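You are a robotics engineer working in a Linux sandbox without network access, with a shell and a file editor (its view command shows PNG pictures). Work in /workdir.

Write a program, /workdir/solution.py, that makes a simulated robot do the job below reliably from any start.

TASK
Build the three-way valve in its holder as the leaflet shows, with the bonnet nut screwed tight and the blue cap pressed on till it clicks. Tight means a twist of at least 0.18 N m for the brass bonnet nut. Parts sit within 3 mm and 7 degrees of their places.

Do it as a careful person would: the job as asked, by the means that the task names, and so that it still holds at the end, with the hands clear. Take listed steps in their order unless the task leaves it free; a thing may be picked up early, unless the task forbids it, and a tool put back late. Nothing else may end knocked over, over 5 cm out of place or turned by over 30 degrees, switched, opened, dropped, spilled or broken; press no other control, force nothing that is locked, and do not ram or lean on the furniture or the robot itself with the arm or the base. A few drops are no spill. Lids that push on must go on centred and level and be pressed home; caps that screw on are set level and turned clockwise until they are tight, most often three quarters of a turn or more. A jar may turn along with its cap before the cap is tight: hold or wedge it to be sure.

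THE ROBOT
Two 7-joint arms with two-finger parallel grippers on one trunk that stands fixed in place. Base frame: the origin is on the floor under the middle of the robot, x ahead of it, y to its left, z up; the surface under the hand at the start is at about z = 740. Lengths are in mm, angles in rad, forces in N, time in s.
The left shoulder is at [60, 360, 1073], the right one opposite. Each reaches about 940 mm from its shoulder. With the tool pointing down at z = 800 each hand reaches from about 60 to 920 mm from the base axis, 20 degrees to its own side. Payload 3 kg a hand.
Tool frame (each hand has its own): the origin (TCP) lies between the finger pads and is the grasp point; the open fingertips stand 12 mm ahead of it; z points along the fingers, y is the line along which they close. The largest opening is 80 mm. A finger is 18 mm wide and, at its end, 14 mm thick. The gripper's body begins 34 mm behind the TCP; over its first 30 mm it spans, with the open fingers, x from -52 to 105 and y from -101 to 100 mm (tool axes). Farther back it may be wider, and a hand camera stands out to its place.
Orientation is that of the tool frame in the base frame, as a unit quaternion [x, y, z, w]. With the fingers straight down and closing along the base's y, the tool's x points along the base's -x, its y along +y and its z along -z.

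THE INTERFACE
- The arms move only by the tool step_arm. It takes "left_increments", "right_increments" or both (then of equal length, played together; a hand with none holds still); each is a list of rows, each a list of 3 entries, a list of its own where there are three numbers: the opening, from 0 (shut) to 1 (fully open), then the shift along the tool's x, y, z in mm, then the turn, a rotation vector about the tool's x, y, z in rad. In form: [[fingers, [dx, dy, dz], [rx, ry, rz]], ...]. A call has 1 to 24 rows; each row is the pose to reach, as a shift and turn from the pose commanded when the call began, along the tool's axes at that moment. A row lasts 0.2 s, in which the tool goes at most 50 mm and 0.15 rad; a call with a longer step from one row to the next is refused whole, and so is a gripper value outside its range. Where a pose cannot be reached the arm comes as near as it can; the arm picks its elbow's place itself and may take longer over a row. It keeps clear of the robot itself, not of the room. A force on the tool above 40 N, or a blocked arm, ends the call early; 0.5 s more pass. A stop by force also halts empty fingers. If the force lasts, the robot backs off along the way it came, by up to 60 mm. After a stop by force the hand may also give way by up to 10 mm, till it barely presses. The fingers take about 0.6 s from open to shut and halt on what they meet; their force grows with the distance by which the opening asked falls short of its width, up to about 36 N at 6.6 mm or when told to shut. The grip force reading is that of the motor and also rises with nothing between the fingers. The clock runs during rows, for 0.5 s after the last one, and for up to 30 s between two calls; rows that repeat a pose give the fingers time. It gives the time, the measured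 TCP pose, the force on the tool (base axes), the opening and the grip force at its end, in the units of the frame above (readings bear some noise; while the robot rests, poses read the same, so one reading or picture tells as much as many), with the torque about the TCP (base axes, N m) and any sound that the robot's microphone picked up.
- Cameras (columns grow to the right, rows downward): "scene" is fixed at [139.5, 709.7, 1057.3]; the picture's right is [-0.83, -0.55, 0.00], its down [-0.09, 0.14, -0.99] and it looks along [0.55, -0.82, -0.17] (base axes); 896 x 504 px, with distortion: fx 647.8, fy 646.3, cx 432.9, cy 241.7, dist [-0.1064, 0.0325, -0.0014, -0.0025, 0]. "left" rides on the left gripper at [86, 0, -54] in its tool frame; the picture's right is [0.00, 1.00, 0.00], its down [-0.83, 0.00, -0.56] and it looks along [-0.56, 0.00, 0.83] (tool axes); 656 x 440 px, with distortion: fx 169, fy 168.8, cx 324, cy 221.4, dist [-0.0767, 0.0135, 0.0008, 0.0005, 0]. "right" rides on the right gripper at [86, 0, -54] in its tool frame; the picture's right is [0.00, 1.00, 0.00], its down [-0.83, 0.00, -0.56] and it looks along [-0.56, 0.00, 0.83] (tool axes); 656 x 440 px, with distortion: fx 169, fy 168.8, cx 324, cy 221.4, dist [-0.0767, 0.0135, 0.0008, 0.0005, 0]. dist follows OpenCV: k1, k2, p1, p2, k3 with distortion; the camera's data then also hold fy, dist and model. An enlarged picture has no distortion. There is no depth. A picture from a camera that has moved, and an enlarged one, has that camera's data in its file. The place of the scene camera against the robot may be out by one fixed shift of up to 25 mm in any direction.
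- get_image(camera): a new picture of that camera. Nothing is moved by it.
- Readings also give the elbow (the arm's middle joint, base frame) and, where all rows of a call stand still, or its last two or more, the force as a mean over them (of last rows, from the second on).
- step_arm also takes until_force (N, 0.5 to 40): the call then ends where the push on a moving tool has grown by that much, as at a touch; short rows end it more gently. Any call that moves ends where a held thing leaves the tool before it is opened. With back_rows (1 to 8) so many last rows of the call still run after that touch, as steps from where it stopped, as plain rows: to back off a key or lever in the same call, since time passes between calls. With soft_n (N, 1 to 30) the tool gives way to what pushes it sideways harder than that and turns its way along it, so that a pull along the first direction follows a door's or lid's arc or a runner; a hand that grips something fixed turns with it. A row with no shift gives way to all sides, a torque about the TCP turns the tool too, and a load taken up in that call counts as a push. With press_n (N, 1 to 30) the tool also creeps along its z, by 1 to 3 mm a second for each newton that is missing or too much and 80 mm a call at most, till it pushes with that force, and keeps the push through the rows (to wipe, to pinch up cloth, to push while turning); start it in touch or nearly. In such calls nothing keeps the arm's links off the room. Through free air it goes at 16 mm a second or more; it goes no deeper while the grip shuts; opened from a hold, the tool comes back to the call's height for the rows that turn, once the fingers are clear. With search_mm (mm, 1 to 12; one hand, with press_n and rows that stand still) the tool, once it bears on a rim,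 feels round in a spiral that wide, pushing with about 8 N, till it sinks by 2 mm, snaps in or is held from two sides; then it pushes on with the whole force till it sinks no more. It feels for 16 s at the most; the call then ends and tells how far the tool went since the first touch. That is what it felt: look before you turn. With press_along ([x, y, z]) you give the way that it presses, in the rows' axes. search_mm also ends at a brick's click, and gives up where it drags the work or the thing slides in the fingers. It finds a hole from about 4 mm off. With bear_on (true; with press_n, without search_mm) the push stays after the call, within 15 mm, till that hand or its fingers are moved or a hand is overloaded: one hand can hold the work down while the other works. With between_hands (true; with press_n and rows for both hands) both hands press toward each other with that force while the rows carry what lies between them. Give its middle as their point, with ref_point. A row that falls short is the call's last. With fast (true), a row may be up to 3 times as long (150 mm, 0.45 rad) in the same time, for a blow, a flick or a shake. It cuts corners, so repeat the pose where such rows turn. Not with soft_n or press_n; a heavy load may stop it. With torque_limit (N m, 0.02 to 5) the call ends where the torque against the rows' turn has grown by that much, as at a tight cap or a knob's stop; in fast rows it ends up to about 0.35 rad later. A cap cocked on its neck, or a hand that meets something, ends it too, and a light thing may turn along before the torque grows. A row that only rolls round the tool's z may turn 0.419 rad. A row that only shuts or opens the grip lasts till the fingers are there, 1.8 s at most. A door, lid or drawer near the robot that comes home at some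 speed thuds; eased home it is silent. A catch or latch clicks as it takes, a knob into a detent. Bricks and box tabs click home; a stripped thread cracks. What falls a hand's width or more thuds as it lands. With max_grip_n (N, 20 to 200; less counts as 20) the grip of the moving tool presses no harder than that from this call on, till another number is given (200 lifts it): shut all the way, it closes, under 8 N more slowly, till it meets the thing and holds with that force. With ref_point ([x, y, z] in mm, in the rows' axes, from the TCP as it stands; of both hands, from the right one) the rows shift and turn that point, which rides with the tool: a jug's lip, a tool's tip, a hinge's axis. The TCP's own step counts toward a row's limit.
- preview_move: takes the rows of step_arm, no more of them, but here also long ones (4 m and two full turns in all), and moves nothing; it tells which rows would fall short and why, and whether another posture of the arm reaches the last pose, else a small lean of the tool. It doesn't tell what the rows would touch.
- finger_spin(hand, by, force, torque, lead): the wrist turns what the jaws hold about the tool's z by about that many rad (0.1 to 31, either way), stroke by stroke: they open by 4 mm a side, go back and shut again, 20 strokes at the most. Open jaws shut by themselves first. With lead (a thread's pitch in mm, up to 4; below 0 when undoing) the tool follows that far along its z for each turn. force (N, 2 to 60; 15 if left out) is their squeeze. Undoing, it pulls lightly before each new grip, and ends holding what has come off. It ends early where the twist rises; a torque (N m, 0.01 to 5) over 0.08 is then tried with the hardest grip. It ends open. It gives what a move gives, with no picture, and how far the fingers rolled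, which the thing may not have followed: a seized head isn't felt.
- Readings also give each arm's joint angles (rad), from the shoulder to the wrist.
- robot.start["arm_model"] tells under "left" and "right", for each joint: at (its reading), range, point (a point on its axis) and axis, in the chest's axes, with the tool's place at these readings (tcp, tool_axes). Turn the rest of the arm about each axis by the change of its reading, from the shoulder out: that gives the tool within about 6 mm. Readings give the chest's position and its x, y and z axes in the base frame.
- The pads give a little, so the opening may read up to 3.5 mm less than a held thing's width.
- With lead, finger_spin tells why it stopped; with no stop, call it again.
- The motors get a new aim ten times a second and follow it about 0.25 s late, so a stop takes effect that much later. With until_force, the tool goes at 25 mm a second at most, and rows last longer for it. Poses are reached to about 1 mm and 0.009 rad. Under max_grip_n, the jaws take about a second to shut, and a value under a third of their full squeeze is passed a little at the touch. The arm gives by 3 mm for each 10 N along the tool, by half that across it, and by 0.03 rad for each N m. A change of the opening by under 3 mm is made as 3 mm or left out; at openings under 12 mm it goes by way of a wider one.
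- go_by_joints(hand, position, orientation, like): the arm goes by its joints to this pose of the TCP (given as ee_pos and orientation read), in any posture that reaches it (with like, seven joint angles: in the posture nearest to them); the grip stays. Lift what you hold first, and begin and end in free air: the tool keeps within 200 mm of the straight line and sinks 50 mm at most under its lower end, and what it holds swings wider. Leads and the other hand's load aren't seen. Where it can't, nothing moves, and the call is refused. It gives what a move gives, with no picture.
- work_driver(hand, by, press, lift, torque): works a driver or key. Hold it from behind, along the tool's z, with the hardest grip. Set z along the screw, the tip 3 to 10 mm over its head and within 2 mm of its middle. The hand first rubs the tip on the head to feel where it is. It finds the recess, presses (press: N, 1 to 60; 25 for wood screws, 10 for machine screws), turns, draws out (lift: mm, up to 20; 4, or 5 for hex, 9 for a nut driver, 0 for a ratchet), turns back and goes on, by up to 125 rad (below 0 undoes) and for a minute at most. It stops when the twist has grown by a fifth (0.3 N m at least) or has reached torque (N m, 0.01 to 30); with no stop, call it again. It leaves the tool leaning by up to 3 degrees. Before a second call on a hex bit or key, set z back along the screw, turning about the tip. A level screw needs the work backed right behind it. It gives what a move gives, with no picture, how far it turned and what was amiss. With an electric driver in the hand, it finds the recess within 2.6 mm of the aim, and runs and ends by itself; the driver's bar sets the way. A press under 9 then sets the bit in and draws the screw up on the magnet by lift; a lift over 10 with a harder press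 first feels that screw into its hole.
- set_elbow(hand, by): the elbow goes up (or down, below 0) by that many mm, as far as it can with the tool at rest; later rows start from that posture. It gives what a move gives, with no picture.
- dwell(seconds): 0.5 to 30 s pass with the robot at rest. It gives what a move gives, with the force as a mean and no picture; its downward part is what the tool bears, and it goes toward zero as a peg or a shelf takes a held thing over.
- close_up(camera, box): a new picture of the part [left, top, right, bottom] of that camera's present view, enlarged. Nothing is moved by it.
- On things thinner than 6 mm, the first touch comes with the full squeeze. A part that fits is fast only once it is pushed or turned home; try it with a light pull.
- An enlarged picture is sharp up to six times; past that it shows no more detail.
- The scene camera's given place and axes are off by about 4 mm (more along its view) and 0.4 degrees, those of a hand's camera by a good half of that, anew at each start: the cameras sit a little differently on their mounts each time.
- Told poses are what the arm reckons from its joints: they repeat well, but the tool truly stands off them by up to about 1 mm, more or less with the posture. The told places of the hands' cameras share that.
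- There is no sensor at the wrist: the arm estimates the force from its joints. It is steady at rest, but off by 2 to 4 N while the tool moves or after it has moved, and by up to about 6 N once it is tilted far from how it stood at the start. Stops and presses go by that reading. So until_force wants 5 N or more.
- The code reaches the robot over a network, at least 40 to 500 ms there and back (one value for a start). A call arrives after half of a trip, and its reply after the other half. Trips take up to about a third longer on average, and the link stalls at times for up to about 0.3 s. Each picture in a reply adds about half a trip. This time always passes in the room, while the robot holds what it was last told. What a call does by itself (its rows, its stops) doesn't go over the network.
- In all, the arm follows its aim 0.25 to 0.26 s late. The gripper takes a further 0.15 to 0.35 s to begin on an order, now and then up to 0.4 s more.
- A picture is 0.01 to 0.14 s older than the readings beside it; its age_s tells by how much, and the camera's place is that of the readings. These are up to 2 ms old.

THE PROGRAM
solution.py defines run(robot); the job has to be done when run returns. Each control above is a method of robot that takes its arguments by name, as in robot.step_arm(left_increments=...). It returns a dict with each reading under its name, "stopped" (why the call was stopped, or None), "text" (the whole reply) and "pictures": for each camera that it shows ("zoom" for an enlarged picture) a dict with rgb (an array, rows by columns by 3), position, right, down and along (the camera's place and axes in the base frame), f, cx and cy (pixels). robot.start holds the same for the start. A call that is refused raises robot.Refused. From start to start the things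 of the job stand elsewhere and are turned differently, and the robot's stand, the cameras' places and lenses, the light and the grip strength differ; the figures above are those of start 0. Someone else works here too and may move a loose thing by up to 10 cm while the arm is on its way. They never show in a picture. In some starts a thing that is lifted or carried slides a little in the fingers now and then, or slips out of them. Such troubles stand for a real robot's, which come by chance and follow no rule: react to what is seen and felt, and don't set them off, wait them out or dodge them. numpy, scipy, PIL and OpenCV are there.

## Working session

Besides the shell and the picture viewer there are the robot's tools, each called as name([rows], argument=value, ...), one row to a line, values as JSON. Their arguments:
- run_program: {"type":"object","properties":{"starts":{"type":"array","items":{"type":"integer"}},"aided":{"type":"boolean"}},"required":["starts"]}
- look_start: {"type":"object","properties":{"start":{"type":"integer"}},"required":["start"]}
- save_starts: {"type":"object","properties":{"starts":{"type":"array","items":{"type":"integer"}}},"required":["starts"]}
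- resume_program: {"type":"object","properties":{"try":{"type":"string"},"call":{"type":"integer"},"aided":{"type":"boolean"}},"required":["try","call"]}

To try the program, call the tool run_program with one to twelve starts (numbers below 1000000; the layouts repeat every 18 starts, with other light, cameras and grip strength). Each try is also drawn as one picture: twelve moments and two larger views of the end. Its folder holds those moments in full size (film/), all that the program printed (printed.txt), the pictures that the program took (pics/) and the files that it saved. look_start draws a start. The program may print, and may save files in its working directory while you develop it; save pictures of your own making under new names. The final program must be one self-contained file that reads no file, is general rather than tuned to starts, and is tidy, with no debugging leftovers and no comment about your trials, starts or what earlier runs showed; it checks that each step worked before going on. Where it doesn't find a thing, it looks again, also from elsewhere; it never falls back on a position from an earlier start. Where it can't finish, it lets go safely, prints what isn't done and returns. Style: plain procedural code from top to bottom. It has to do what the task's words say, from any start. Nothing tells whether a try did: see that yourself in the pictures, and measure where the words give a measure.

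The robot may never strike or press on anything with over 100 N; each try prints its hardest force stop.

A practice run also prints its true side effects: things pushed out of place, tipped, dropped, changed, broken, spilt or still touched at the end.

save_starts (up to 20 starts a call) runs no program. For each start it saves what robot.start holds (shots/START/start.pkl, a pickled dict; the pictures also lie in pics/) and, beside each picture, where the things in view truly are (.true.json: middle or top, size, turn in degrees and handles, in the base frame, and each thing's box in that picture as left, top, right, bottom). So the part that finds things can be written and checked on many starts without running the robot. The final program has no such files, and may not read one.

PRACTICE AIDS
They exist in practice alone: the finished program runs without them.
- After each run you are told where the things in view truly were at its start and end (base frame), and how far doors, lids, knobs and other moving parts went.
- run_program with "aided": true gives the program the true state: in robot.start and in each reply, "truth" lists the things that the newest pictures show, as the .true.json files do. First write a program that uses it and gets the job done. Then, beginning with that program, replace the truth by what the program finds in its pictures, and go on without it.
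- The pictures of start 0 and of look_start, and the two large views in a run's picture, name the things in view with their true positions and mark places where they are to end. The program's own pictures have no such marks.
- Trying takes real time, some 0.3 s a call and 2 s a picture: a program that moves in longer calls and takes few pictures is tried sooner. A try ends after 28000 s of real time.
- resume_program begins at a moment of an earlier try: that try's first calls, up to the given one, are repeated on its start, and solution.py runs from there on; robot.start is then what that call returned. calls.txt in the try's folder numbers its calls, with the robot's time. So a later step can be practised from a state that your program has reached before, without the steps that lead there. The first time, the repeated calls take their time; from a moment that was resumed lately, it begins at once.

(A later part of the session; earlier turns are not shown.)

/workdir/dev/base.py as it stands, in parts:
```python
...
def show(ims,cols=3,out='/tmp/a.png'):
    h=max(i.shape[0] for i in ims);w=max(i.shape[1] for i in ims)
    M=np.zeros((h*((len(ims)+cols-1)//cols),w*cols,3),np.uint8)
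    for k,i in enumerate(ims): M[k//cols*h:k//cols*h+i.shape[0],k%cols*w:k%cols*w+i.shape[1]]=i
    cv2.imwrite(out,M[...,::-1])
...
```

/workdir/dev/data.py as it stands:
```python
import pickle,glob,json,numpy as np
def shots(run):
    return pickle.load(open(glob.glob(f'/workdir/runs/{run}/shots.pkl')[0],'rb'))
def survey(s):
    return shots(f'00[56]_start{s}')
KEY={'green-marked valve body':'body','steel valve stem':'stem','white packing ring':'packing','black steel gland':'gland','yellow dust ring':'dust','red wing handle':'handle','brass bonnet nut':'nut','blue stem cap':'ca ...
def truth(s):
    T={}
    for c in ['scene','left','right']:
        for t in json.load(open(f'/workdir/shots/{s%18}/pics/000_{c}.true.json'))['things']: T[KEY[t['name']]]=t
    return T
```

View /tmp/a.png

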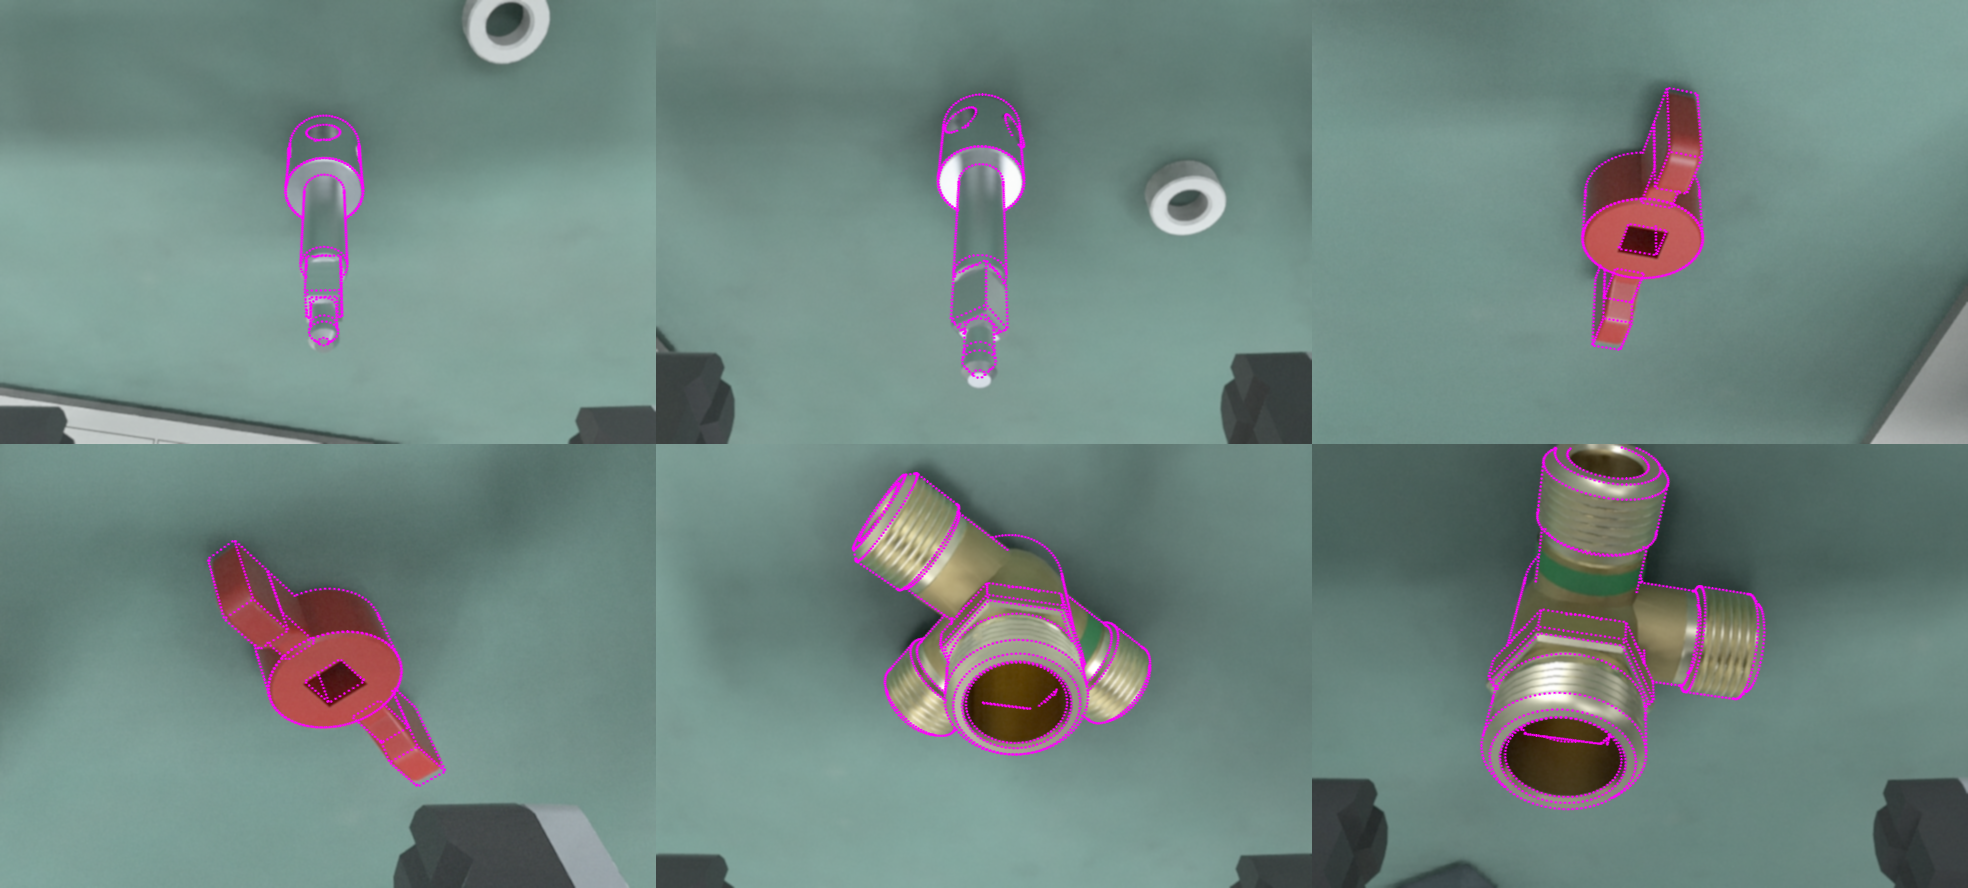

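```bash
cd /workdir/dev; python3 - <<'EOF'
from base import *
def crop(f,b,k):
    im=cv2.imread('/workdir/runs/'+f)[b[1]:b[3],b[0]:b[2],::-1]
    im=(255*(im/255.)**.75).astype(np.uint8)
    return cv2.resize(im,None,fx=k,fy=k,interpolation=cv2.INTER_CUBIC)
S=shots('007_start0')
z=[z for h,z,r,t in S if t[0]=='stem'][1]
a=cv2.resize(z['rgb'][230:410,260:390],None,fx=3.8,fy=3.8,interpolation=cv2.INTER_CUBIC)
show([crop('002_start0/pics/007_zoom.png',(0,150,80,300),4.5)[:, :360],crop('002_start0/pics/006_zoom.png',(670,210,780,360),4.5),a,crop('002_start0/pics/008_zoom.png',(155,25,285,115),3.8)],4)
EOF
```

```text
(no output)
```

View /tmp/a.png

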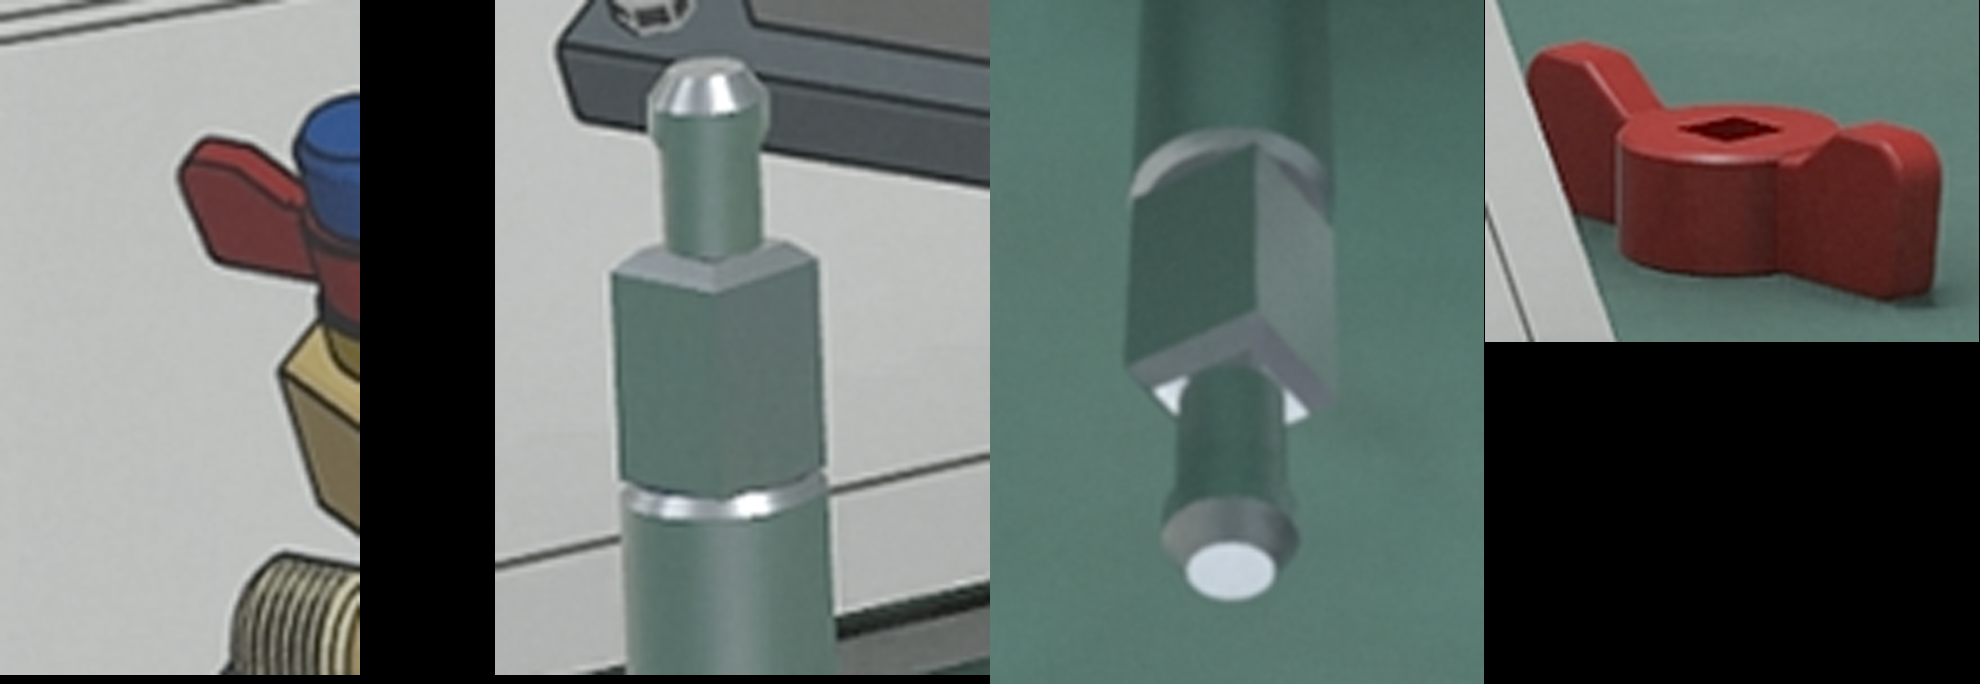

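```bash
cd /workdir && ls -la . src dev && cat src/20_fit.py
```

```text
.:
total 40
drwxr-xr-x  8 agent agent 4096 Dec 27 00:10 .
drwxr-xr-x 22 root  root  4096 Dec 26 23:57 ..
drwxr-xr-x  2 agent agent 4096 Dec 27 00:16 dev
drwxr-xr-x  2 agent agent 4096 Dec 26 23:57 pics
drwxr-xr-x 24 agent agent 4096 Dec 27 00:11 runs
drwxr-xr-x 20 agent agent 4096 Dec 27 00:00 shots
-rw-r--r--  1 agent agent 4658 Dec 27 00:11 solution.py
drwxr-xr-x  2 agent agent 4096 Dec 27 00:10 src
drwxr-xr-x  3 agent agent 4096 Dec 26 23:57 start0

dev:
total 60
drwxr-xr-x 2 agent agent 4096 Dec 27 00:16 .
drwxr-xr-x 8 agent agent 4096 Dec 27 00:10 ..
-rw-r--r-- 1 agent agent 2756 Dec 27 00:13 base.py
-rw-r--r-- 1 agent agent  639 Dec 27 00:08 data.py
-rw-r--r-- 1 agent agent 2630 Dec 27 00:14 dims.py
-rw-r--r-- 1 agent agent 1350 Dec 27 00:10 f1.py
-rw-r--r-- 1 agent agent 3027 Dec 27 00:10 f2.py
-rw-r--r-- 1 agent agent  923 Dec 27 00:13 h1.py
-rw-r--r-- 1 agent agent  873 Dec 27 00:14 h2.py
-rw-r--r-- 1 agent agent 3984 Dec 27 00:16 h3.py
-rw-r--r-- 1 agent agent  542 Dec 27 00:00 mont.py
-rw-r--r-- 1 agent agent  942 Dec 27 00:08 o1.py
-rw-r--r-- 1 agent agent  819 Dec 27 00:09 o2.py
-rw-r--r-- 1 agent agent 2611 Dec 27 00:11 x1.py
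-rw-r--r-- 1 agent agent 2047 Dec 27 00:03 xlib.py

src:
total 20
drwxr-xr-x 2 agent agent  4096 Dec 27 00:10 .
drwxr-xr-x 8 agent agent  4096 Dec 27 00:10 ..
-rw-r--r-- 1 agent agent 11879 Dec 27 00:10 20_fit.py
# ---------------------------------------------------------------- poses

def unit(v):
    return v / np.linalg.norm(v, axis=-1, keepdims=True)


def turn(vector):
    return Rotation.from_rotvec(np.asarray(vector, float)).as_matrix()


def pose_of(position=(0, 0, 0), axes=None):
    pose = np.eye(4)
    pose[:3, 3] = position
    if axes is not None:
        pose[:3, :3] = axes
    return pose


def upright(x, y, z, yaw=0.0):
    return pose_of((x, y, z), turn([0, 0, yaw]))


def shifted(pose, shift):
    """The pose moved along the axes of the frame that it is given in."""
    return pose_of(shift) @ pose


def carry(pose, points):
    return np.asarray(points, float) @ pose[:3, :3].T + pose[:3, 3]


def wrap(angle, period=2 * np.pi):
    return (angle + period / 2) % period - period / 2


def yaw_of(pose):
    return np.arctan2(pose[1, 0] - pose[0, 1], pose[0, 0] + pose[1, 1])


def lean_of(pose):
    return np.arccos(np.clip(pose[2, 2], -1, 1))


# ---------------------------------------------------------------- solid models

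def solid(profile, sides=None, pose=None, hole=False):
    """Round about z, with (radius, z) as its profile; or a prism whose sides stand out by the profile."""
    return {"profile": np.array(profile, float), "sides": sides, "hole": hole,
            "pose": np.eye(4) if pose is None else pose}


def polygon(distances, phase=0.0):
    angles = phase + 2 * np.pi * np.arange(len(distances)) / len(distances)
    return np.stack([np.cos(angles), np.sin(angles)], 1), np.array(distances, float)


def block(x, y, z, chamfer=0.0):
    """A box over the given ranges, with its top edges chamfered."""
    profile = [(0, z[0]), (0, z[1] - chamfer)] + ([(-chamfer, z[1])] if chamfer else [])
    return solid(profile, polygon([x[1], y[1], -x[0], -y[0]]))


def placed(model, pose):
    return [dict(part, pose=pose @ part["pose"]) for part in model]


def inside(model, points, slack=0.15):
    filled = np.zeros(points.shape[:-1], bool)
    hollow = np.zeros(points.shape[:-1], bool)
    for part in model:
        local = carry(np.linalg.inv(part["pose"]), points)
        if part["sides"] is None:
            out = np.hypot(local[..., 0], local[..., 1])
        else:
            out = (local[..., :2] @ part["sides"][0].T - part["sides"][1]).max(-1)
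        radii, heights = part["profile"].T
        give = -slack if part["hole"] else slack
        within = (local[..., 2] > heights[0] + give) & (local[..., 2] < heights[-1] - give)
        within &= out < np.interp(local[..., 2], heights, radii) - give
        if part["hole"]:
            hollow |= within
        else:
            filled |= within
    return filled & ~hollow


def solid_edges(part, eye, spacing):
    """Points and directions along the rims, corners and contours of one solid, in its own frame."""
    lines, points, tangents = [], [], []
    profile = part["profile"]
    if part["sides"] is None:
        for radius, z in profile:
            angles = np.linspace(0, 2 * np.pi, max(8, int(2 * np.pi * radius / spacing)), endpoint=False)
            points.append(np.stack([radius * np.cos(angles), radius * np.sin(angles), 0 * angles + z], 1))
            tangents.append(np.stack([-np.sin(angles), np.cos(angles), 0 * angles], 1))
        for (r0, z0), (r1, z1) in zip(profile[:-1], profile[1:]):
            if z1 - z0 < 0.5 or part["hole"]:
                continue
            cosine = (r0 + (r1 - r0) / (z1 - z0) * (eye[2] - z0)) / max(np.hypot(eye[0], eye[1]), 1e-6)
            if abs(cosine) < 1:
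                for angle in np.arctan2(eye[1], eye[0]) + np.array([-1, 1]) * np.arccos(cosine):
                    c, s = np.cos(angle), np.sin(angle)
                    lines.append(([r0 * c, r0 * s, z0], [r1 * c, r1 * s, z1]))
    else:
        normals, distances = part["sides"]
        pairs = np.stack([normals, np.roll(normals, -1, 0)], 1)
        loops = []
        for grown, z in profile:
            offsets = np.stack([distances, np.roll(distances, -1)], 1) + grown
            corners = np.linalg.solve(pairs, offsets[..., None])[..., 0]
            loops.append(np.column_stack([corners, np.full(len(corners), z)]))
            lines += zip(loops[-1], np.roll(loops[-1], -1, 0))
        for lower, upper in zip(loops[:-1], loops[1:]):
            lines += zip(lower, upper)
    line_points, line_tangents = along_lines(lines, spacing)
    return np.vstack(points + [line_points]), np.vstack(tangents + [line_tangents])


def along_lines(lines, spacing):
    points, tangents = [np.zeros((0, 3))], [np.zeros((0, 3))]
    for start, end in np.array(lines, float):
        count = int(np.linalg.norm(end - start) / spacing)
        if count:
            points.append(start + np.outer((np.arange(count) + 0.5) / count, end - start))
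            tangents.append(np.tile(unit(end - start), (count, 1)))
    return np.vstack(points), np.vstack(tangents)


def hidden(model, points, eye):
    steps = np.cumsum(np.linspace(0.3, 2.7, 60))
    return inside(model, points[:, None] + steps[:, None] * unit(eye - points)[:, None]).any(1)


def visible_edges(model, pose, view, spacing):
    """The edges of a model that a view shows, in the model's frame."""
    back = np.linalg.inv(pose)
    eye = carry(back, view["pose"][:3, 3])
    points, tangents = [], []
    for part in model:
        p, t = solid_edges(part, carry(np.linalg.inv(part["pose"]), eye), spacing)
        points.append(carry(part["pose"], p))
        tangents.append(t @ part["pose"][:3, :3].T)
    points, tangents = np.vstack(points), np.vstack(tangents)
    shown = in_picture(view, project(view, carry(pose, points)), 3)
    points, tangents = points[shown], tangents[shown]
    shown = ~hidden(model, points, eye)
    for cover in view["covers"]:
        shown &= ~hidden(placed(cover, back), points, eye)
    return points[shown], tangents[shown]


# ---------------------------------------------------------------- pictures

def project(view, points):
    local = carry(np.linalg.inv(view["pose"]), points)
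    return view["f"] * local[..., :2] / np.maximum(local[..., 2:], 1.0) + view["centre"]


def in_picture(view, pixels, margin=0):
    return ((pixels > margin) & (pixels < np.array(view["image"].shape[1::-1]) - 1 - margin)).all(-1)


def sample(image, pixels):
    flat = pixels.reshape(-1, 2).astype(np.float32)
    grid = np.pad(flat, ((0, -len(flat) % 1024 + 1024), (0, 0))).reshape(-1, 1024, 2)
    values = cv2.remap(image, grid, None, cv2.INTER_LINEAR, borderMode=cv2.BORDER_REPLICATE)
    return values.reshape((-1,) + image.shape[2:])[:len(flat)].reshape(pixels.shape[:-1] + image.shape[2:])


def projected_edges(view, pose, points, tangents):
    """Pixels and picture normals of model edges."""
    pixels = project(view, carry(pose, points))
    along = unit(project(view, carry(pose, points + 0.05 * tangents)) - pixels + 1e-9)
    return pixels, np.stack([-along[..., 1], along[..., 0]], -1)


def nearest_edges(view, pixels, normals, reach):
    """How far along each normal the picture has an edge, and a weight that is 0 where it has none."""
    offsets = np.arange(-reach - 1.5, reach + 1.6, 0.5)
    along = np.stack([normals[:, 1], -normals[:, 0]], 1)
    line = pixels[:, None] + offsets[:, None] * normals[:, None]
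    colours = sum(sample(view["image"], line + k * along[:, None]) for k in (-1.5, 0, 1.5)) / 3
    change = np.linalg.norm(colours[:, 4:] - colours[:, :-4], axis=-1)
    level = colours[:, 2:-2].mean(-1)
    before, here, after = change[:, :-2], change[:, 1:-1], change[:, 2:]
    offsets = offsets[3:-3]
    contrast = here / (level[:, 1:-1] + 40)
    peak = (here >= before) & (here > after) & (contrast > EDGE_CONTRAST)
    strength = np.minimum(contrast / (4 * EDGE_CONTRAST), 1)
    best = (peak * np.sqrt(contrast) * np.exp(-(offsets / reach) ** 2)).argmax(1)
    pick = (np.arange(len(pixels)), best)
    fine = 0.25 * (before[pick] - after[pick]) / np.minimum(before[pick] - 2 * here[pick] + after[pick], -1e-6)
    return offsets[best] + fine * peak[pick], strength[pick] * peak[pick]


def fit_edges(views, edges, pose, spread, reaches, prior=None):
    """Moves a pose till the edges lie on those of the pictures.

    edges(view, pose) gives the model's points and directions; spread holds how far the shifts and turns
    (along the frame's axes) may leave the prior. Returns the pose and the share of edges that were found.
    """
    prior = pose if prior is None else prior
    stiffness = 1 / np.maximum(spread, 1e-6) ** 2
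    for number, reach in enumerate(reaches):
        if number % 3 == 0:
            shapes = [edges(view, pose) for view in views]
        slopes, gaps, weights = [np.zeros((0, 6))], [np.zeros(0)], [np.zeros(0)]
        for view, (points, tangents) in zip(views, shapes):
            if not len(points):
                continue
            pixels, normals = projected_edges(view, pose, points, tangents)
            gap, weight = nearest_edges(view, pixels, normals, reach)
            spots = carry(pose, points)
            slope = np.stack([((project(view, spots + 0.01 * axis) - pixels) * normals).sum(1) / 0.01
                              for axis in np.eye(3)], 1)
            slopes.append(np.hstack([slope, np.cross(spots - pose[:3, 3], slope)]))
            gaps.append(gap)
            weights.append(weight)
        slope, gap, weight = np.vstack(slopes), np.concatenate(gaps), np.concatenate(weights)
        if len(gap) < 10:
            return pose, 0.0
        off = np.r_[pose[:3, 3] - prior[:3, 3], Rotation.from_matrix(pose[:3, :3] @ prior[:3, :3].T).as_rotvec()]
        step = np.zeros(6)
        for width in (0.6 * reach, 0.4 * reach, 0.25 * reach):
            trust = 0.1 * weight / (1 + ((gap - slope @ step) / max(width, 0.5)) ** 2) ** 2
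            step = np.linalg.solve(slope.T @ (trust[:, None] * slope) + np.diag(stiffness),
                                   slope.T @ (trust * gap) - stiffness * off)
        pose = pose_of(pose[:3, 3] + step[:3], turn(step[3:]) @ pose[:3, :3])
    return pose, float(np.mean((weight > 0) & (np.abs(gap - slope @ step) < 1.0)))


def edge_field(view, blur):
    """The direction of the picture's edges as a doubled angle, spread over so many pixels."""
    blur = max(1, int(round(blur)))
    if blur not in view["fields"]:
        image = view["image"]
        gx, gy = (cv2.Sobel(image, cv2.CV_32F, dx, 1 - dx) / 4 for dx in (1, 0))
        xx, yy, xy = (gx * gx).sum(2), (gy * gy).sum(2), (gx * gy).sum(2)
        floor = (3 * EDGE_CONTRAST * (image.mean(2) + 40)) ** 2
        field = np.dstack([xx - yy, 2 * xy]) / (xx + yy + floor)[..., None]
        view["fields"][blur] = cv2.GaussianBlur(field, (0, 0), blur) * np.hypot(blur, 1.5) / 1.5
    return view["fields"][blur]


def scan_edges(views, edges, pose, shifts, tolerance):
    """How well the edges match the pictures, from 0 to about 1, at each of these shifts of a pose."""
    total, count = np.zeros(len(shifts)), 0
    for view in views:
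        points, tangents = edges(view, pose)
        if len(points) < 8:
            continue
        _, normals = projected_edges(view, pose, points, tangents)
        doubled = np.stack([normals[:, 0] ** 2 - normals[:, 1] ** 2, 2 * normals[:, 0] * normals[:, 1]], 1)
        pixels = project(view, carry(pose, points) + shifts[:, None])
        field = edge_field(view, tolerance * pixels_per_mm(view, pose[:3, 3]))
        match = np.minimum((sample(field, pixels) * doubled).sum(-1), 1.0) * in_picture(view, pixels)
        total += match.sum(1)
        count += len(points)
    return total / max(count, 1)


def pixels_per_mm(view, point):
    return view["f"] / max(carry(np.linalg.inv(view["pose"]), point)[2], 30.0)


def grid(step, x, y, z=0.0):
    ranges = [step * np.arange(-int(r / step), int(r / step) + 1) for r in (x, y, z)]
    return np.stack(np.meshgrid(*ranges), -1).reshape(-1, 3)
```

```bash
cd /workdir && cat dev/base.py dev/data.py dev/xlib.py dev/x1.py dev/h3.py dev/o1.py
```

```text
import sys;sys.path.insert(0,'/workdir/dev')
import numpy as np, cv2
from scipy.spatial.transform import Rotation
from scipy.optimize import least_squares
from data import *
np.set_printoptions(precision=3,suppress=True,linewidth=170)
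EDGE_CONTRAST=0.03
exec(open('/workdir/src/20_fit.py').read())
_a=np.radians(34.25)
MOUNT=pose_of([85.3,0,-55],np.array([[0,1,0],[-np.cos(_a),0,-np.sin(_a)],[-np.sin(_a),0,np.cos(_a)]]).T)
def told(z):
    C=np.stack([z['right'],z['down'],z['along']],1)
    return pose_of(z['position'],Rotation.from_matrix(C).as_matrix())
def mkview(z,pose,covers=()):
    return dict(pose=pose,f=z['f'],centre=np.array([z['cx'],z['cy']]),image=cv2.GaussianBlur(z['rgb'].astype(np.float32),(0,0),0.7),covers=list(covers),rgb=z["rgb"],fields={})
def overlay(view,pts,k=1,gain=1.0,im=None,col=(255,0,255)):
    if im is None:
        im=np.clip(255*(view['image']/255)**(1/gain),0,255).astype(np.uint8)
        im=cv2.resize(im,None,fx=k,fy=k,interpolation=cv2.INTER_CUBIC)
    for u,v in project(view,pts):
        if abs(u)<5000 and abs(v)<5000: cv2.circle(im,(int(round(((u+.5)*k-.5)*16)),int(round(((v+.5)*k-.5)*16))),10,col,-1,cv2.LINE_AA,4)
    return im
def show(ims,cols=3,out='/tmp/a.png'):
    h=max(i.shape[0] for i in ims);w=max(i.shape[1] for i in ims)
    M=np.zeros((h*((len(ims)+cols-1)//cols),w*cols,3),np.uint8)
    for k,i in enumerate(ims): M[k//cols*h:k//cols*h+i.shape[0],k%cols*w:k%cols*w+i.shape[1]]=i
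    cv2.imwrite(out,M[...,::-1])
FINGER_LINES=np.array([[[7.24, 1.5, 10.37], [7.39, 8.0, 10.42]], [[8.68, 9.43, -5.2], [8.56, 9.48, 9.01]], [[8.63, 14.37, -4.51], [8.55, 14.34, 8.02]], [[-8.62, 0.79, -5.91], [-8.67, 7.29, -6.06]], [[8.0, 8.04, -6.22], [-8.0, 8.03, -6.25]]])
def fe(sp=0.5):
    def edges(view,pose):
        w=view['width']
        p,t=along_lines(np.concatenate([(FINGER_LINES+[0,w/2,0])*[1,sg,1] for sg in(-1,1)]),sp)
        ok=in_picture(view,project(view,carry(pose,p)),3)
        return p[ok],t[ok]
    return edges
def calib(S,hh):
    V=[dict(mkview(z,MOUNT),width=r[h+'_width']) for h,z,r,t in S if t[0]=='finger' and h==hh]
    G=grid(0.8,9,6,10);sc=scan_edges(V,fe(1.0),np.eye(4),G,0.5)
    P,q=fit_edges(V,fe(),pose_of(G[sc.argmax()]),np.array([9,9,9,.003,.003,.003]),[8,6,4,3,2,2])
    return np.linalg.inv(MOUNT)@np.linalg.inv(P)@MOUNT,q
def views_of(S,C,f):
    return [dict(mkview(z,told(z)@C[h]),hand=h,tag=t,r=r) for h,z,r,t in S if f(h,t)]
def ray(v,uv):
    d=v['pose'][:3,:3]@np.r_[(np.array(uv)-v['centre'])/v['f'],1];return v['pose'][:3,3],unit(d)
def tri(*obs):
    A=np.zeros((3,3));b=np.zeros(3)
    for v,uv in obs:
        o,d=ray(v,uv);M=np.eye(3)-np.outer(d,d);A+=M;b+=M@o
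    return np.linalg.solve(A,b)
def onz(v,uv,z):
    o,d=ray(v,uv);return o+d*(z-o[2])/d[2]
import pickle,glob,json,numpy as np
def shots(run):
    return pickle.load(open(glob.glob(f'/workdir/runs/{run}/shots.pkl')[0],'rb'))
def survey(s):
    return shots(f'00[56]_start{s}')
KEY={'green-marked valve body':'body','steel valve stem':'stem','white packing ring':'packing','black steel gland':'gland','yellow dust ring':'dust','red wing handle':'handle','brass bonnet nut':'nut','blue stem cap':'cap','plug stand':'stand','leaflet':'leaflet'}
def truth(s):
    T={}
    for c in ['scene','left','right']:
        for t in json.load(open(f'/workdir/shots/{s%18}/pics/000_{c}.true.json'))['things']: T[KEY[t['name']]]=t
    return T
import numpy as np, cv2, pickle, time
from scipy.spatial.transform import Rotation as Rot
S={}
def down(yaw):
    return Rot.from_euler('z',yaw).as_matrix()@np.diag([-1.,1,-1])
def note(r):
    S['r']=r
    return r
def pose(h):
    r=S['r']
    return np.array(r[h+'_ee_pos'],float),Rot.from_quat(r[h+'_orientation']).as_matrix()
def rows_to(h,p,R,grip,step=40,rstep=0.14,hold=0):
    p0,R0=pose(h)
    d=R0.T@(np.array(p,float)-p0); w=Rot.from_matrix(R0.T@R).as_rotvec()
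    n=int(max(1,np.ceil(np.linalg.norm(d)/step),np.ceil(np.linalg.norm(w)/rstep)))
    m=min(n,24-hold)
    rows=[[grip,list(map(float,d*k/n)),list(map(float,w*k/n))] for k in range(1,m+1)]
    return rows+[rows[-1]]*hold, m==n
def move(robot,h,p,R,grip=1.0,step=40,hold=0,**kw):
    while True:
        rows,done=rows_to(h,p,R,grip,step,hold=hold)
        r=note(robot.step_arm(**{h+'_increments':rows},**kw))
        if r['stopped']: print('STOP',r['stopped'])
        if done or r['stopped']: return r
def project(c,P):
    d=np.atleast_2d(P)-c['position']
    x=d@c['right']/(d@c['along']);y=d@c['down']/(d@c['along'])
    if 'dist' in c:
        k1,k2,p1,p2,k3=c['dist'];r2=x*x+y*y;s=1+k1*r2+k2*r2*r2
        x,y=x*s+2*p1*x*y+p2*(r2+2*x*x),y*s+p1*(r2+2*y*y)+2*p2*x*y
    return np.stack([c['f']*x+c['cx'],c.get('fy',c['f'])*y+c['cy']],-1)
def zoom_at(robot,h,P,k=6):
    c=robot.get_image(camera=h)['pictures'][h]
    u,v=project(c,P)[0]
    w,hh=656/k/2,440/k/2
    r=robot.close_up(camera=h,box=[u-w,v-hh,u+w,v+hh])
    return r['pictures']['zoom']
def zoom(robot,h,P,k=6):
    p,R=pose(h)
    c=dict(position=p+R@[85.5,0,-55],right=R@[0,1,0],down=R@[-.8268,0,-.5625],along=R@[-.5625,0,.8268],f=169.,fy=168.8,cx=324.,cy=221.4,dist=[-0.0767,0.0135,0.0008,0.0005,0])
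    u,v=project(c,P)[0]
    w,hh=656/k/2,440/k/2
    r=robot.close_up(camera=h,box=[u-w,v-hh,u+w,v+hh])
    z=r['pictures']['zoom']
    S.setdefault('shots',[]).append((h,z,{k:v for k,v in S['r'].items() if k!='pictures'},P))
    return z
def save():
    pickle.dump(S['shots'],open('shots.pkl','wb'))
def tile(robot,h,box,tag):
    r=robot.close_up(camera=h,box=box)
    S.setdefault('shots',[]).append((h,r['pictures']['zoom'],{k:v for k,v in S['r'].items() if k!='pictures'},tag))
def look(robot,h,P,k,tag):
    zoom(robot,h,np.array(P,float),k); s=S['shots'].pop(); S['shots'].append(s[:3]+(tag,)); return s[1]
def cal(robot,h):
    for g in [0.1,1.0]:
        note(robot.step_arm(**{h+'_increments':[[g,[0,0,0],[0,0,0]]]*5}))
        for u in ([235,413] if g==1 else [324]):
            tile(robot,h,[u-55,252,u+55,326],('finger',g))
def run(robot):
    note(robot.start)
    T={t['name'].split()[-1] if 'ring' not in t['name'] else t['name'].split()[1]:t for t in robot.start['truth']}
    H=np.array([668,-80,770.])
    for h,park in [('right',[500,-330,950]),('left',[500,330,950])]:
        move(robot,h,[450,park[1]*.7,860],down(0));cal(robot,h)
        r=move(robot,h,H+[0,0,90],down(0))
        for i in range(4):
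            z=look(robot,h,H,3,('settle',i));print(h,r['t'],r[h+'_ee_pos'],r[h+'_orientation'],z['position'],z['along'],z['right'])
            r=note(robot.dwell(seconds=0.5))
        if h=='right':
          for d in [[.2,0,0],[.2,0,0],[.2,0,0],[.5,0,0],[-.5,0,0],[-.5,0,0],[0,.3,0],[0,.3,0],[0,-.3,0],[0,-.3,0],[0,0,.3],[0,0,.3],[0,0,-.3],[0,0,-.3],[0,0,10],[0,0,-10]]:
            r=note(robot.step_arm(**{h+'_increments':[[1.0,d,[0,0,0]]]*3}))
            z=look(robot,h,H,3,('small',d));print(d,r[h+'_ee_pos'],r[h+'_orientation'],z['position'],r[h+'_ft_force'])
        sg=1 if h=='right' else -1
        for yaw in [-80,0,80,170]:
            for dz in [110,60]:
                move(robot,h,H+[0,0,dz],down(np.radians(yaw*sg)),hold=3)
                look(robot,h,H,2.6 if dz>100 else 2.2,('holder',yaw*sg,dz))
        move(robot,h,H+[0,0,130],down(np.radians(80*sg)))
        move(robot,h,H+[0,0,130],down(0))
        for n in (['nut','gland','cap','handle'] if h=='right' else ['body','stem','packing','dust']):
            c=np.array(T[n]['centre'])
            for yaw,dz in {'body':[(0,85),(-90,70),(-180,70),(90,70)],'stem':[(0,70),(60,50)],'handle':[(0,70),(-60,70)]}.get(n,[(0,80),(-50*sg,35)]):
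                p=c+[-60*(n=='handle'),0,dz+45*(n=='packing' and dz<40)]
                move(robot,h,[p[0],p[1],880],down(np.radians(yaw)))
                move(robot,h,p,down(np.radians(yaw)),hold=3)
                look(robot,h,c,{'body':4,'stem':4}.get(n,6),(n,yaw,dz))
                move(robot,h,[p[0],p[1],880],down(np.radians(yaw)))
                if abs(yaw)>100: move(robot,h,[p[0],p[1],880],down(np.radians(yaw/3)))
        move(robot,h,park,down(0))
    save()
from dims import *
S=shots('007_start0');C={h:calib(S,h)[0] for h in['left','right']}
S4=shots('004_start0');T=truth(0)
def VV(n):
    V=views_of(S,C,lambda h,t:t[0]==n)
    return V+views_of(S4,C,lambda h,t:np.linalg.norm(np.array(t[:2])-T[n]['centre'][:2])<1 and n!='handle')
def holder(d):
    m=[block((-d['px'],d['px']),(-d['py'],d['py']),(0,d['pz'])),block((-d['bx'],d['bx']),(-d['by0'],d['by1']),(d['pz'],d['bz']))]
    for s in(-1,1):
        for x,y in[((d['j0'],d['j1']),(-d['f1'],-d['f0'])),((d['k0'],d['k1']),(d['r0'],d['r1']))]:
            x=sorted(s*np.array(x))
            m.append(solid([(0,d['bz']),(0,d['js']),(-d['jc'],d['jz'])],polygon([x[1],y[1],-x[0],-y[0]])))
    return m
def ring(d):
    return [solid([(d['R'],d['c0']),(d['R'],d['H']-d['c']),(d['R']-d['c'],d['H'])]),solid([(d['r'],0),(d['r'],d['H']-d['e']),(d['r']+d['e'],d['H'])],hole=True)]
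def gland(d):
    return ring(d)+[solid([(9.4,0),(9.4,4)])]
def cap(d):
    return [solid([(d['R'],0),(d['R'],d['h']),(d['r'],d['H'])])]
def nut(d):
    return [solid([(0,0),(0,d['h']),(-d['c'],d['H'])],polygon([d['A']]*6)),solid([(d['r'],d['z']),(d['r'],d['H'])],hole=True)]
def stem(d):
    return [solid([(d['R'],0.5),(d['R'],d['z1']-d['c1']),(d['R']-d['c1'],d['z1'])]),solid([(d['r'],d['z1']),(d['r'],d['z2']-d['c2']),(d['r']-d['c2'],d['z2'])]),
            solid([(0,d['z2']),(0,d['z3']-d['c3']),(-d['c3'],d['z3'])],polygon([d['a']]*4)),solid([(d['n'],d['z3']),(d['n'],d['z4']),(d['k'],d['z5']),(d['t'],d['H'])])]+\
           [solid([(d['hr'],5),(d['hr'],d['R']-.3)],pose=upright(0,0,d['hz'],a)@pose_of(axes=turn([0,np.pi/2,0])),hole=True) for a in(0,-np.pi/2,np.pi)]
def handle(d):
    m=[solid([(d['R'],0),(d['R'],d['h']-d['c']),(d['R']-d['c'],d['h'])]),solid([(0,0),(0,d['h'])],polygon([d['a']]*4),hole=True)]
    for s in(-1,1):
        m+=[block(sorted(s*np.array([d['x0'],d['x1']])),(-d['w'],d['w']),(d['z0'],d['z1'])),block(sorted(s*np.array([9.5,d['x0']])),(-d['w'],d['w']),(d['z0'],d['z2']))]
    return m
def body(d):
    m=[solid([(d['hub'],0.5),(d['hub'],d['z1'])]),solid([(0,d['z1']),(0,d['z2']-.8),(-.8,d['z2'])],polygon([d['A']]*6)),
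       solid([(d['R'],d['z3']),(d['R'],d['z4']),(d['Rt'],d['H'])]),solid([(d['b'],20),(d['b'],d['H']-d['e']),(d['b']+d['e'],d['H'])],hole=True)]
    for a in(0,-np.pi/2,np.pi):
        P=upright(0,0,d['pz'],a)@pose_of(axes=turn([0,np.pi/2,0]))
        m+=[solid([(d['pr'],8),(d['pr'],d['l1'])],pose=P),solid([(d['tr'],d['l2']),(d['tr'],d['l3']),(d['er'],d['L'])],pose=P),solid([(d['pb'],25),(d['pb'],d['L'])],pose=P,hole=True)]
    return m
J={'packing':(ring,dict(R=9.5,H=8,c=.4,c0=.3,r=5.3,e=.8)),'dust':(ring,dict(R=12,H=8,c=.5,c0=.3,r=5.4,e=.8)),'gland':(gland,dict(R=13,H=12,c=.6,c0=4.3,r=5.3,e=.8)),
'cap':(cap,dict(R=9,h=10,r=7.5,H=12)),'nut':(nut,dict(A=17,h=21.8,c=1.2,H=23,r=5.6,z=19)),
'stem':(stem,dict(R=9.5,z1=23,c1=.6,r=5,z2=54,c2=.7,z3=66,c3=.8,a=3.5,n=2.3,z4=72,k=2.8,z5=73.5,t=1.3,H=76,hr=4.5,hz=9)),
'handle':(handle,dict(R=10.5,h=10,c=.5,a=3.7,x0=19,x1=28.5,w=2.3,z0=1,z1=16,z2=11)),
'body':(body,dict(hub=14,z1=27,z2=35,A=14,R=14,z3=39,z4=48.5,Rt=12.5,H=50.5,b=10,e=.8,pz=12.5,pr=11.5,l1=23,l2=25,tr=12.5,l3=36,er=10,L=38,pb=7.5))}
if __name__=='__main__':
  ims=[]
  for n in sys.argv[1:]:
    if n=='holder':
        V=views_of(S,C,lambda h,t:t[0]=='holder')
        fitdims(holder,dict(px=70,py=52,pz=11.3,bx=46,by0=42,by1=26,bz=30,j0=12.4,j1=32,k0=14,k1=34,f0=12.4,f1=32,r0=12.4,r1=24,js=41.7,jc=2.3,jz=45),V,upright(650.6,-79.7,739.7,-np.pi/2),sp=1.313);continue
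    fn,d0=J[n];V=VV(n);c=T[n]['centre'];yaw=np.radians(T[n]['yaw'])
    P=upright(c[0],c[1],739.5,yaw)
    if n=='body':P=P@upright(0,12,0)
    M=fn(d0);G=grid(.5,3,3);sc=scan_edges(V,lambda v,p:visible_edges(M,p,v,1.),P,G,.4);P=shifted(P,G[sc.argmax()]);print(n,sc.max())
    D,P,off=fitdims(fn,d0,V,P,yaw=n in('nut','stem','handle','body'),sz=.1,reaches=(6,6,4,4,3,3,2,2),vs=.25)
    ims+=draw(fn,D,V,P,off,gain=1.5,sp=.8)[-2 if n!='stem' else 0:][:2]
  show(ims,3)
import sys;sys.path.insert(0,'/workdir/dev')
from xlib import *;from data import *
X,Y=np.meshgrid(np.arange(1100,200,-1.),np.arange(600,-700,-1.),indexing='ij')
P=np.stack([X,Y,X*0+745],-1).reshape(-1,3)
out=[]
for s in map(int,sys.argv[1:]):
    M=np.zeros(X.shape+(3,),np.uint8);best=np.full(X.shape,1e9)
    for h,z,r,tag in survey(s):
        if tag[0]!='survey':continue
        uv=project(z,P).reshape(X.shape+(2,)).astype(np.float32)
        ok=(uv[...,0]>0)&(uv[...,0]<655)&(uv[...,1]>0)&(uv[...,1]<443)&(((P-z['position'])@z['along']).reshape(X.shape)>0)
        d=np.linalg.norm(P-z['position']-[60,0,0],axis=1).reshape(X.shape)
        w=ok&(d<best);best[w]=d[w]
        M[w]=cv2.remap(z['rgb'],uv[...,0],uv[...,1],cv2.INTER_LINEAR)[w]
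    out.append(cv2.resize(M,None,fx=.7,fy=.7,interpolation=cv2.INTER_AREA))
    print(z['f'])
cv2.imwrite('/tmp/a.png',np.vstack([np.hstack(out[i:i+2]) for i in range(0,len(out),2)])[...,::-1])
```

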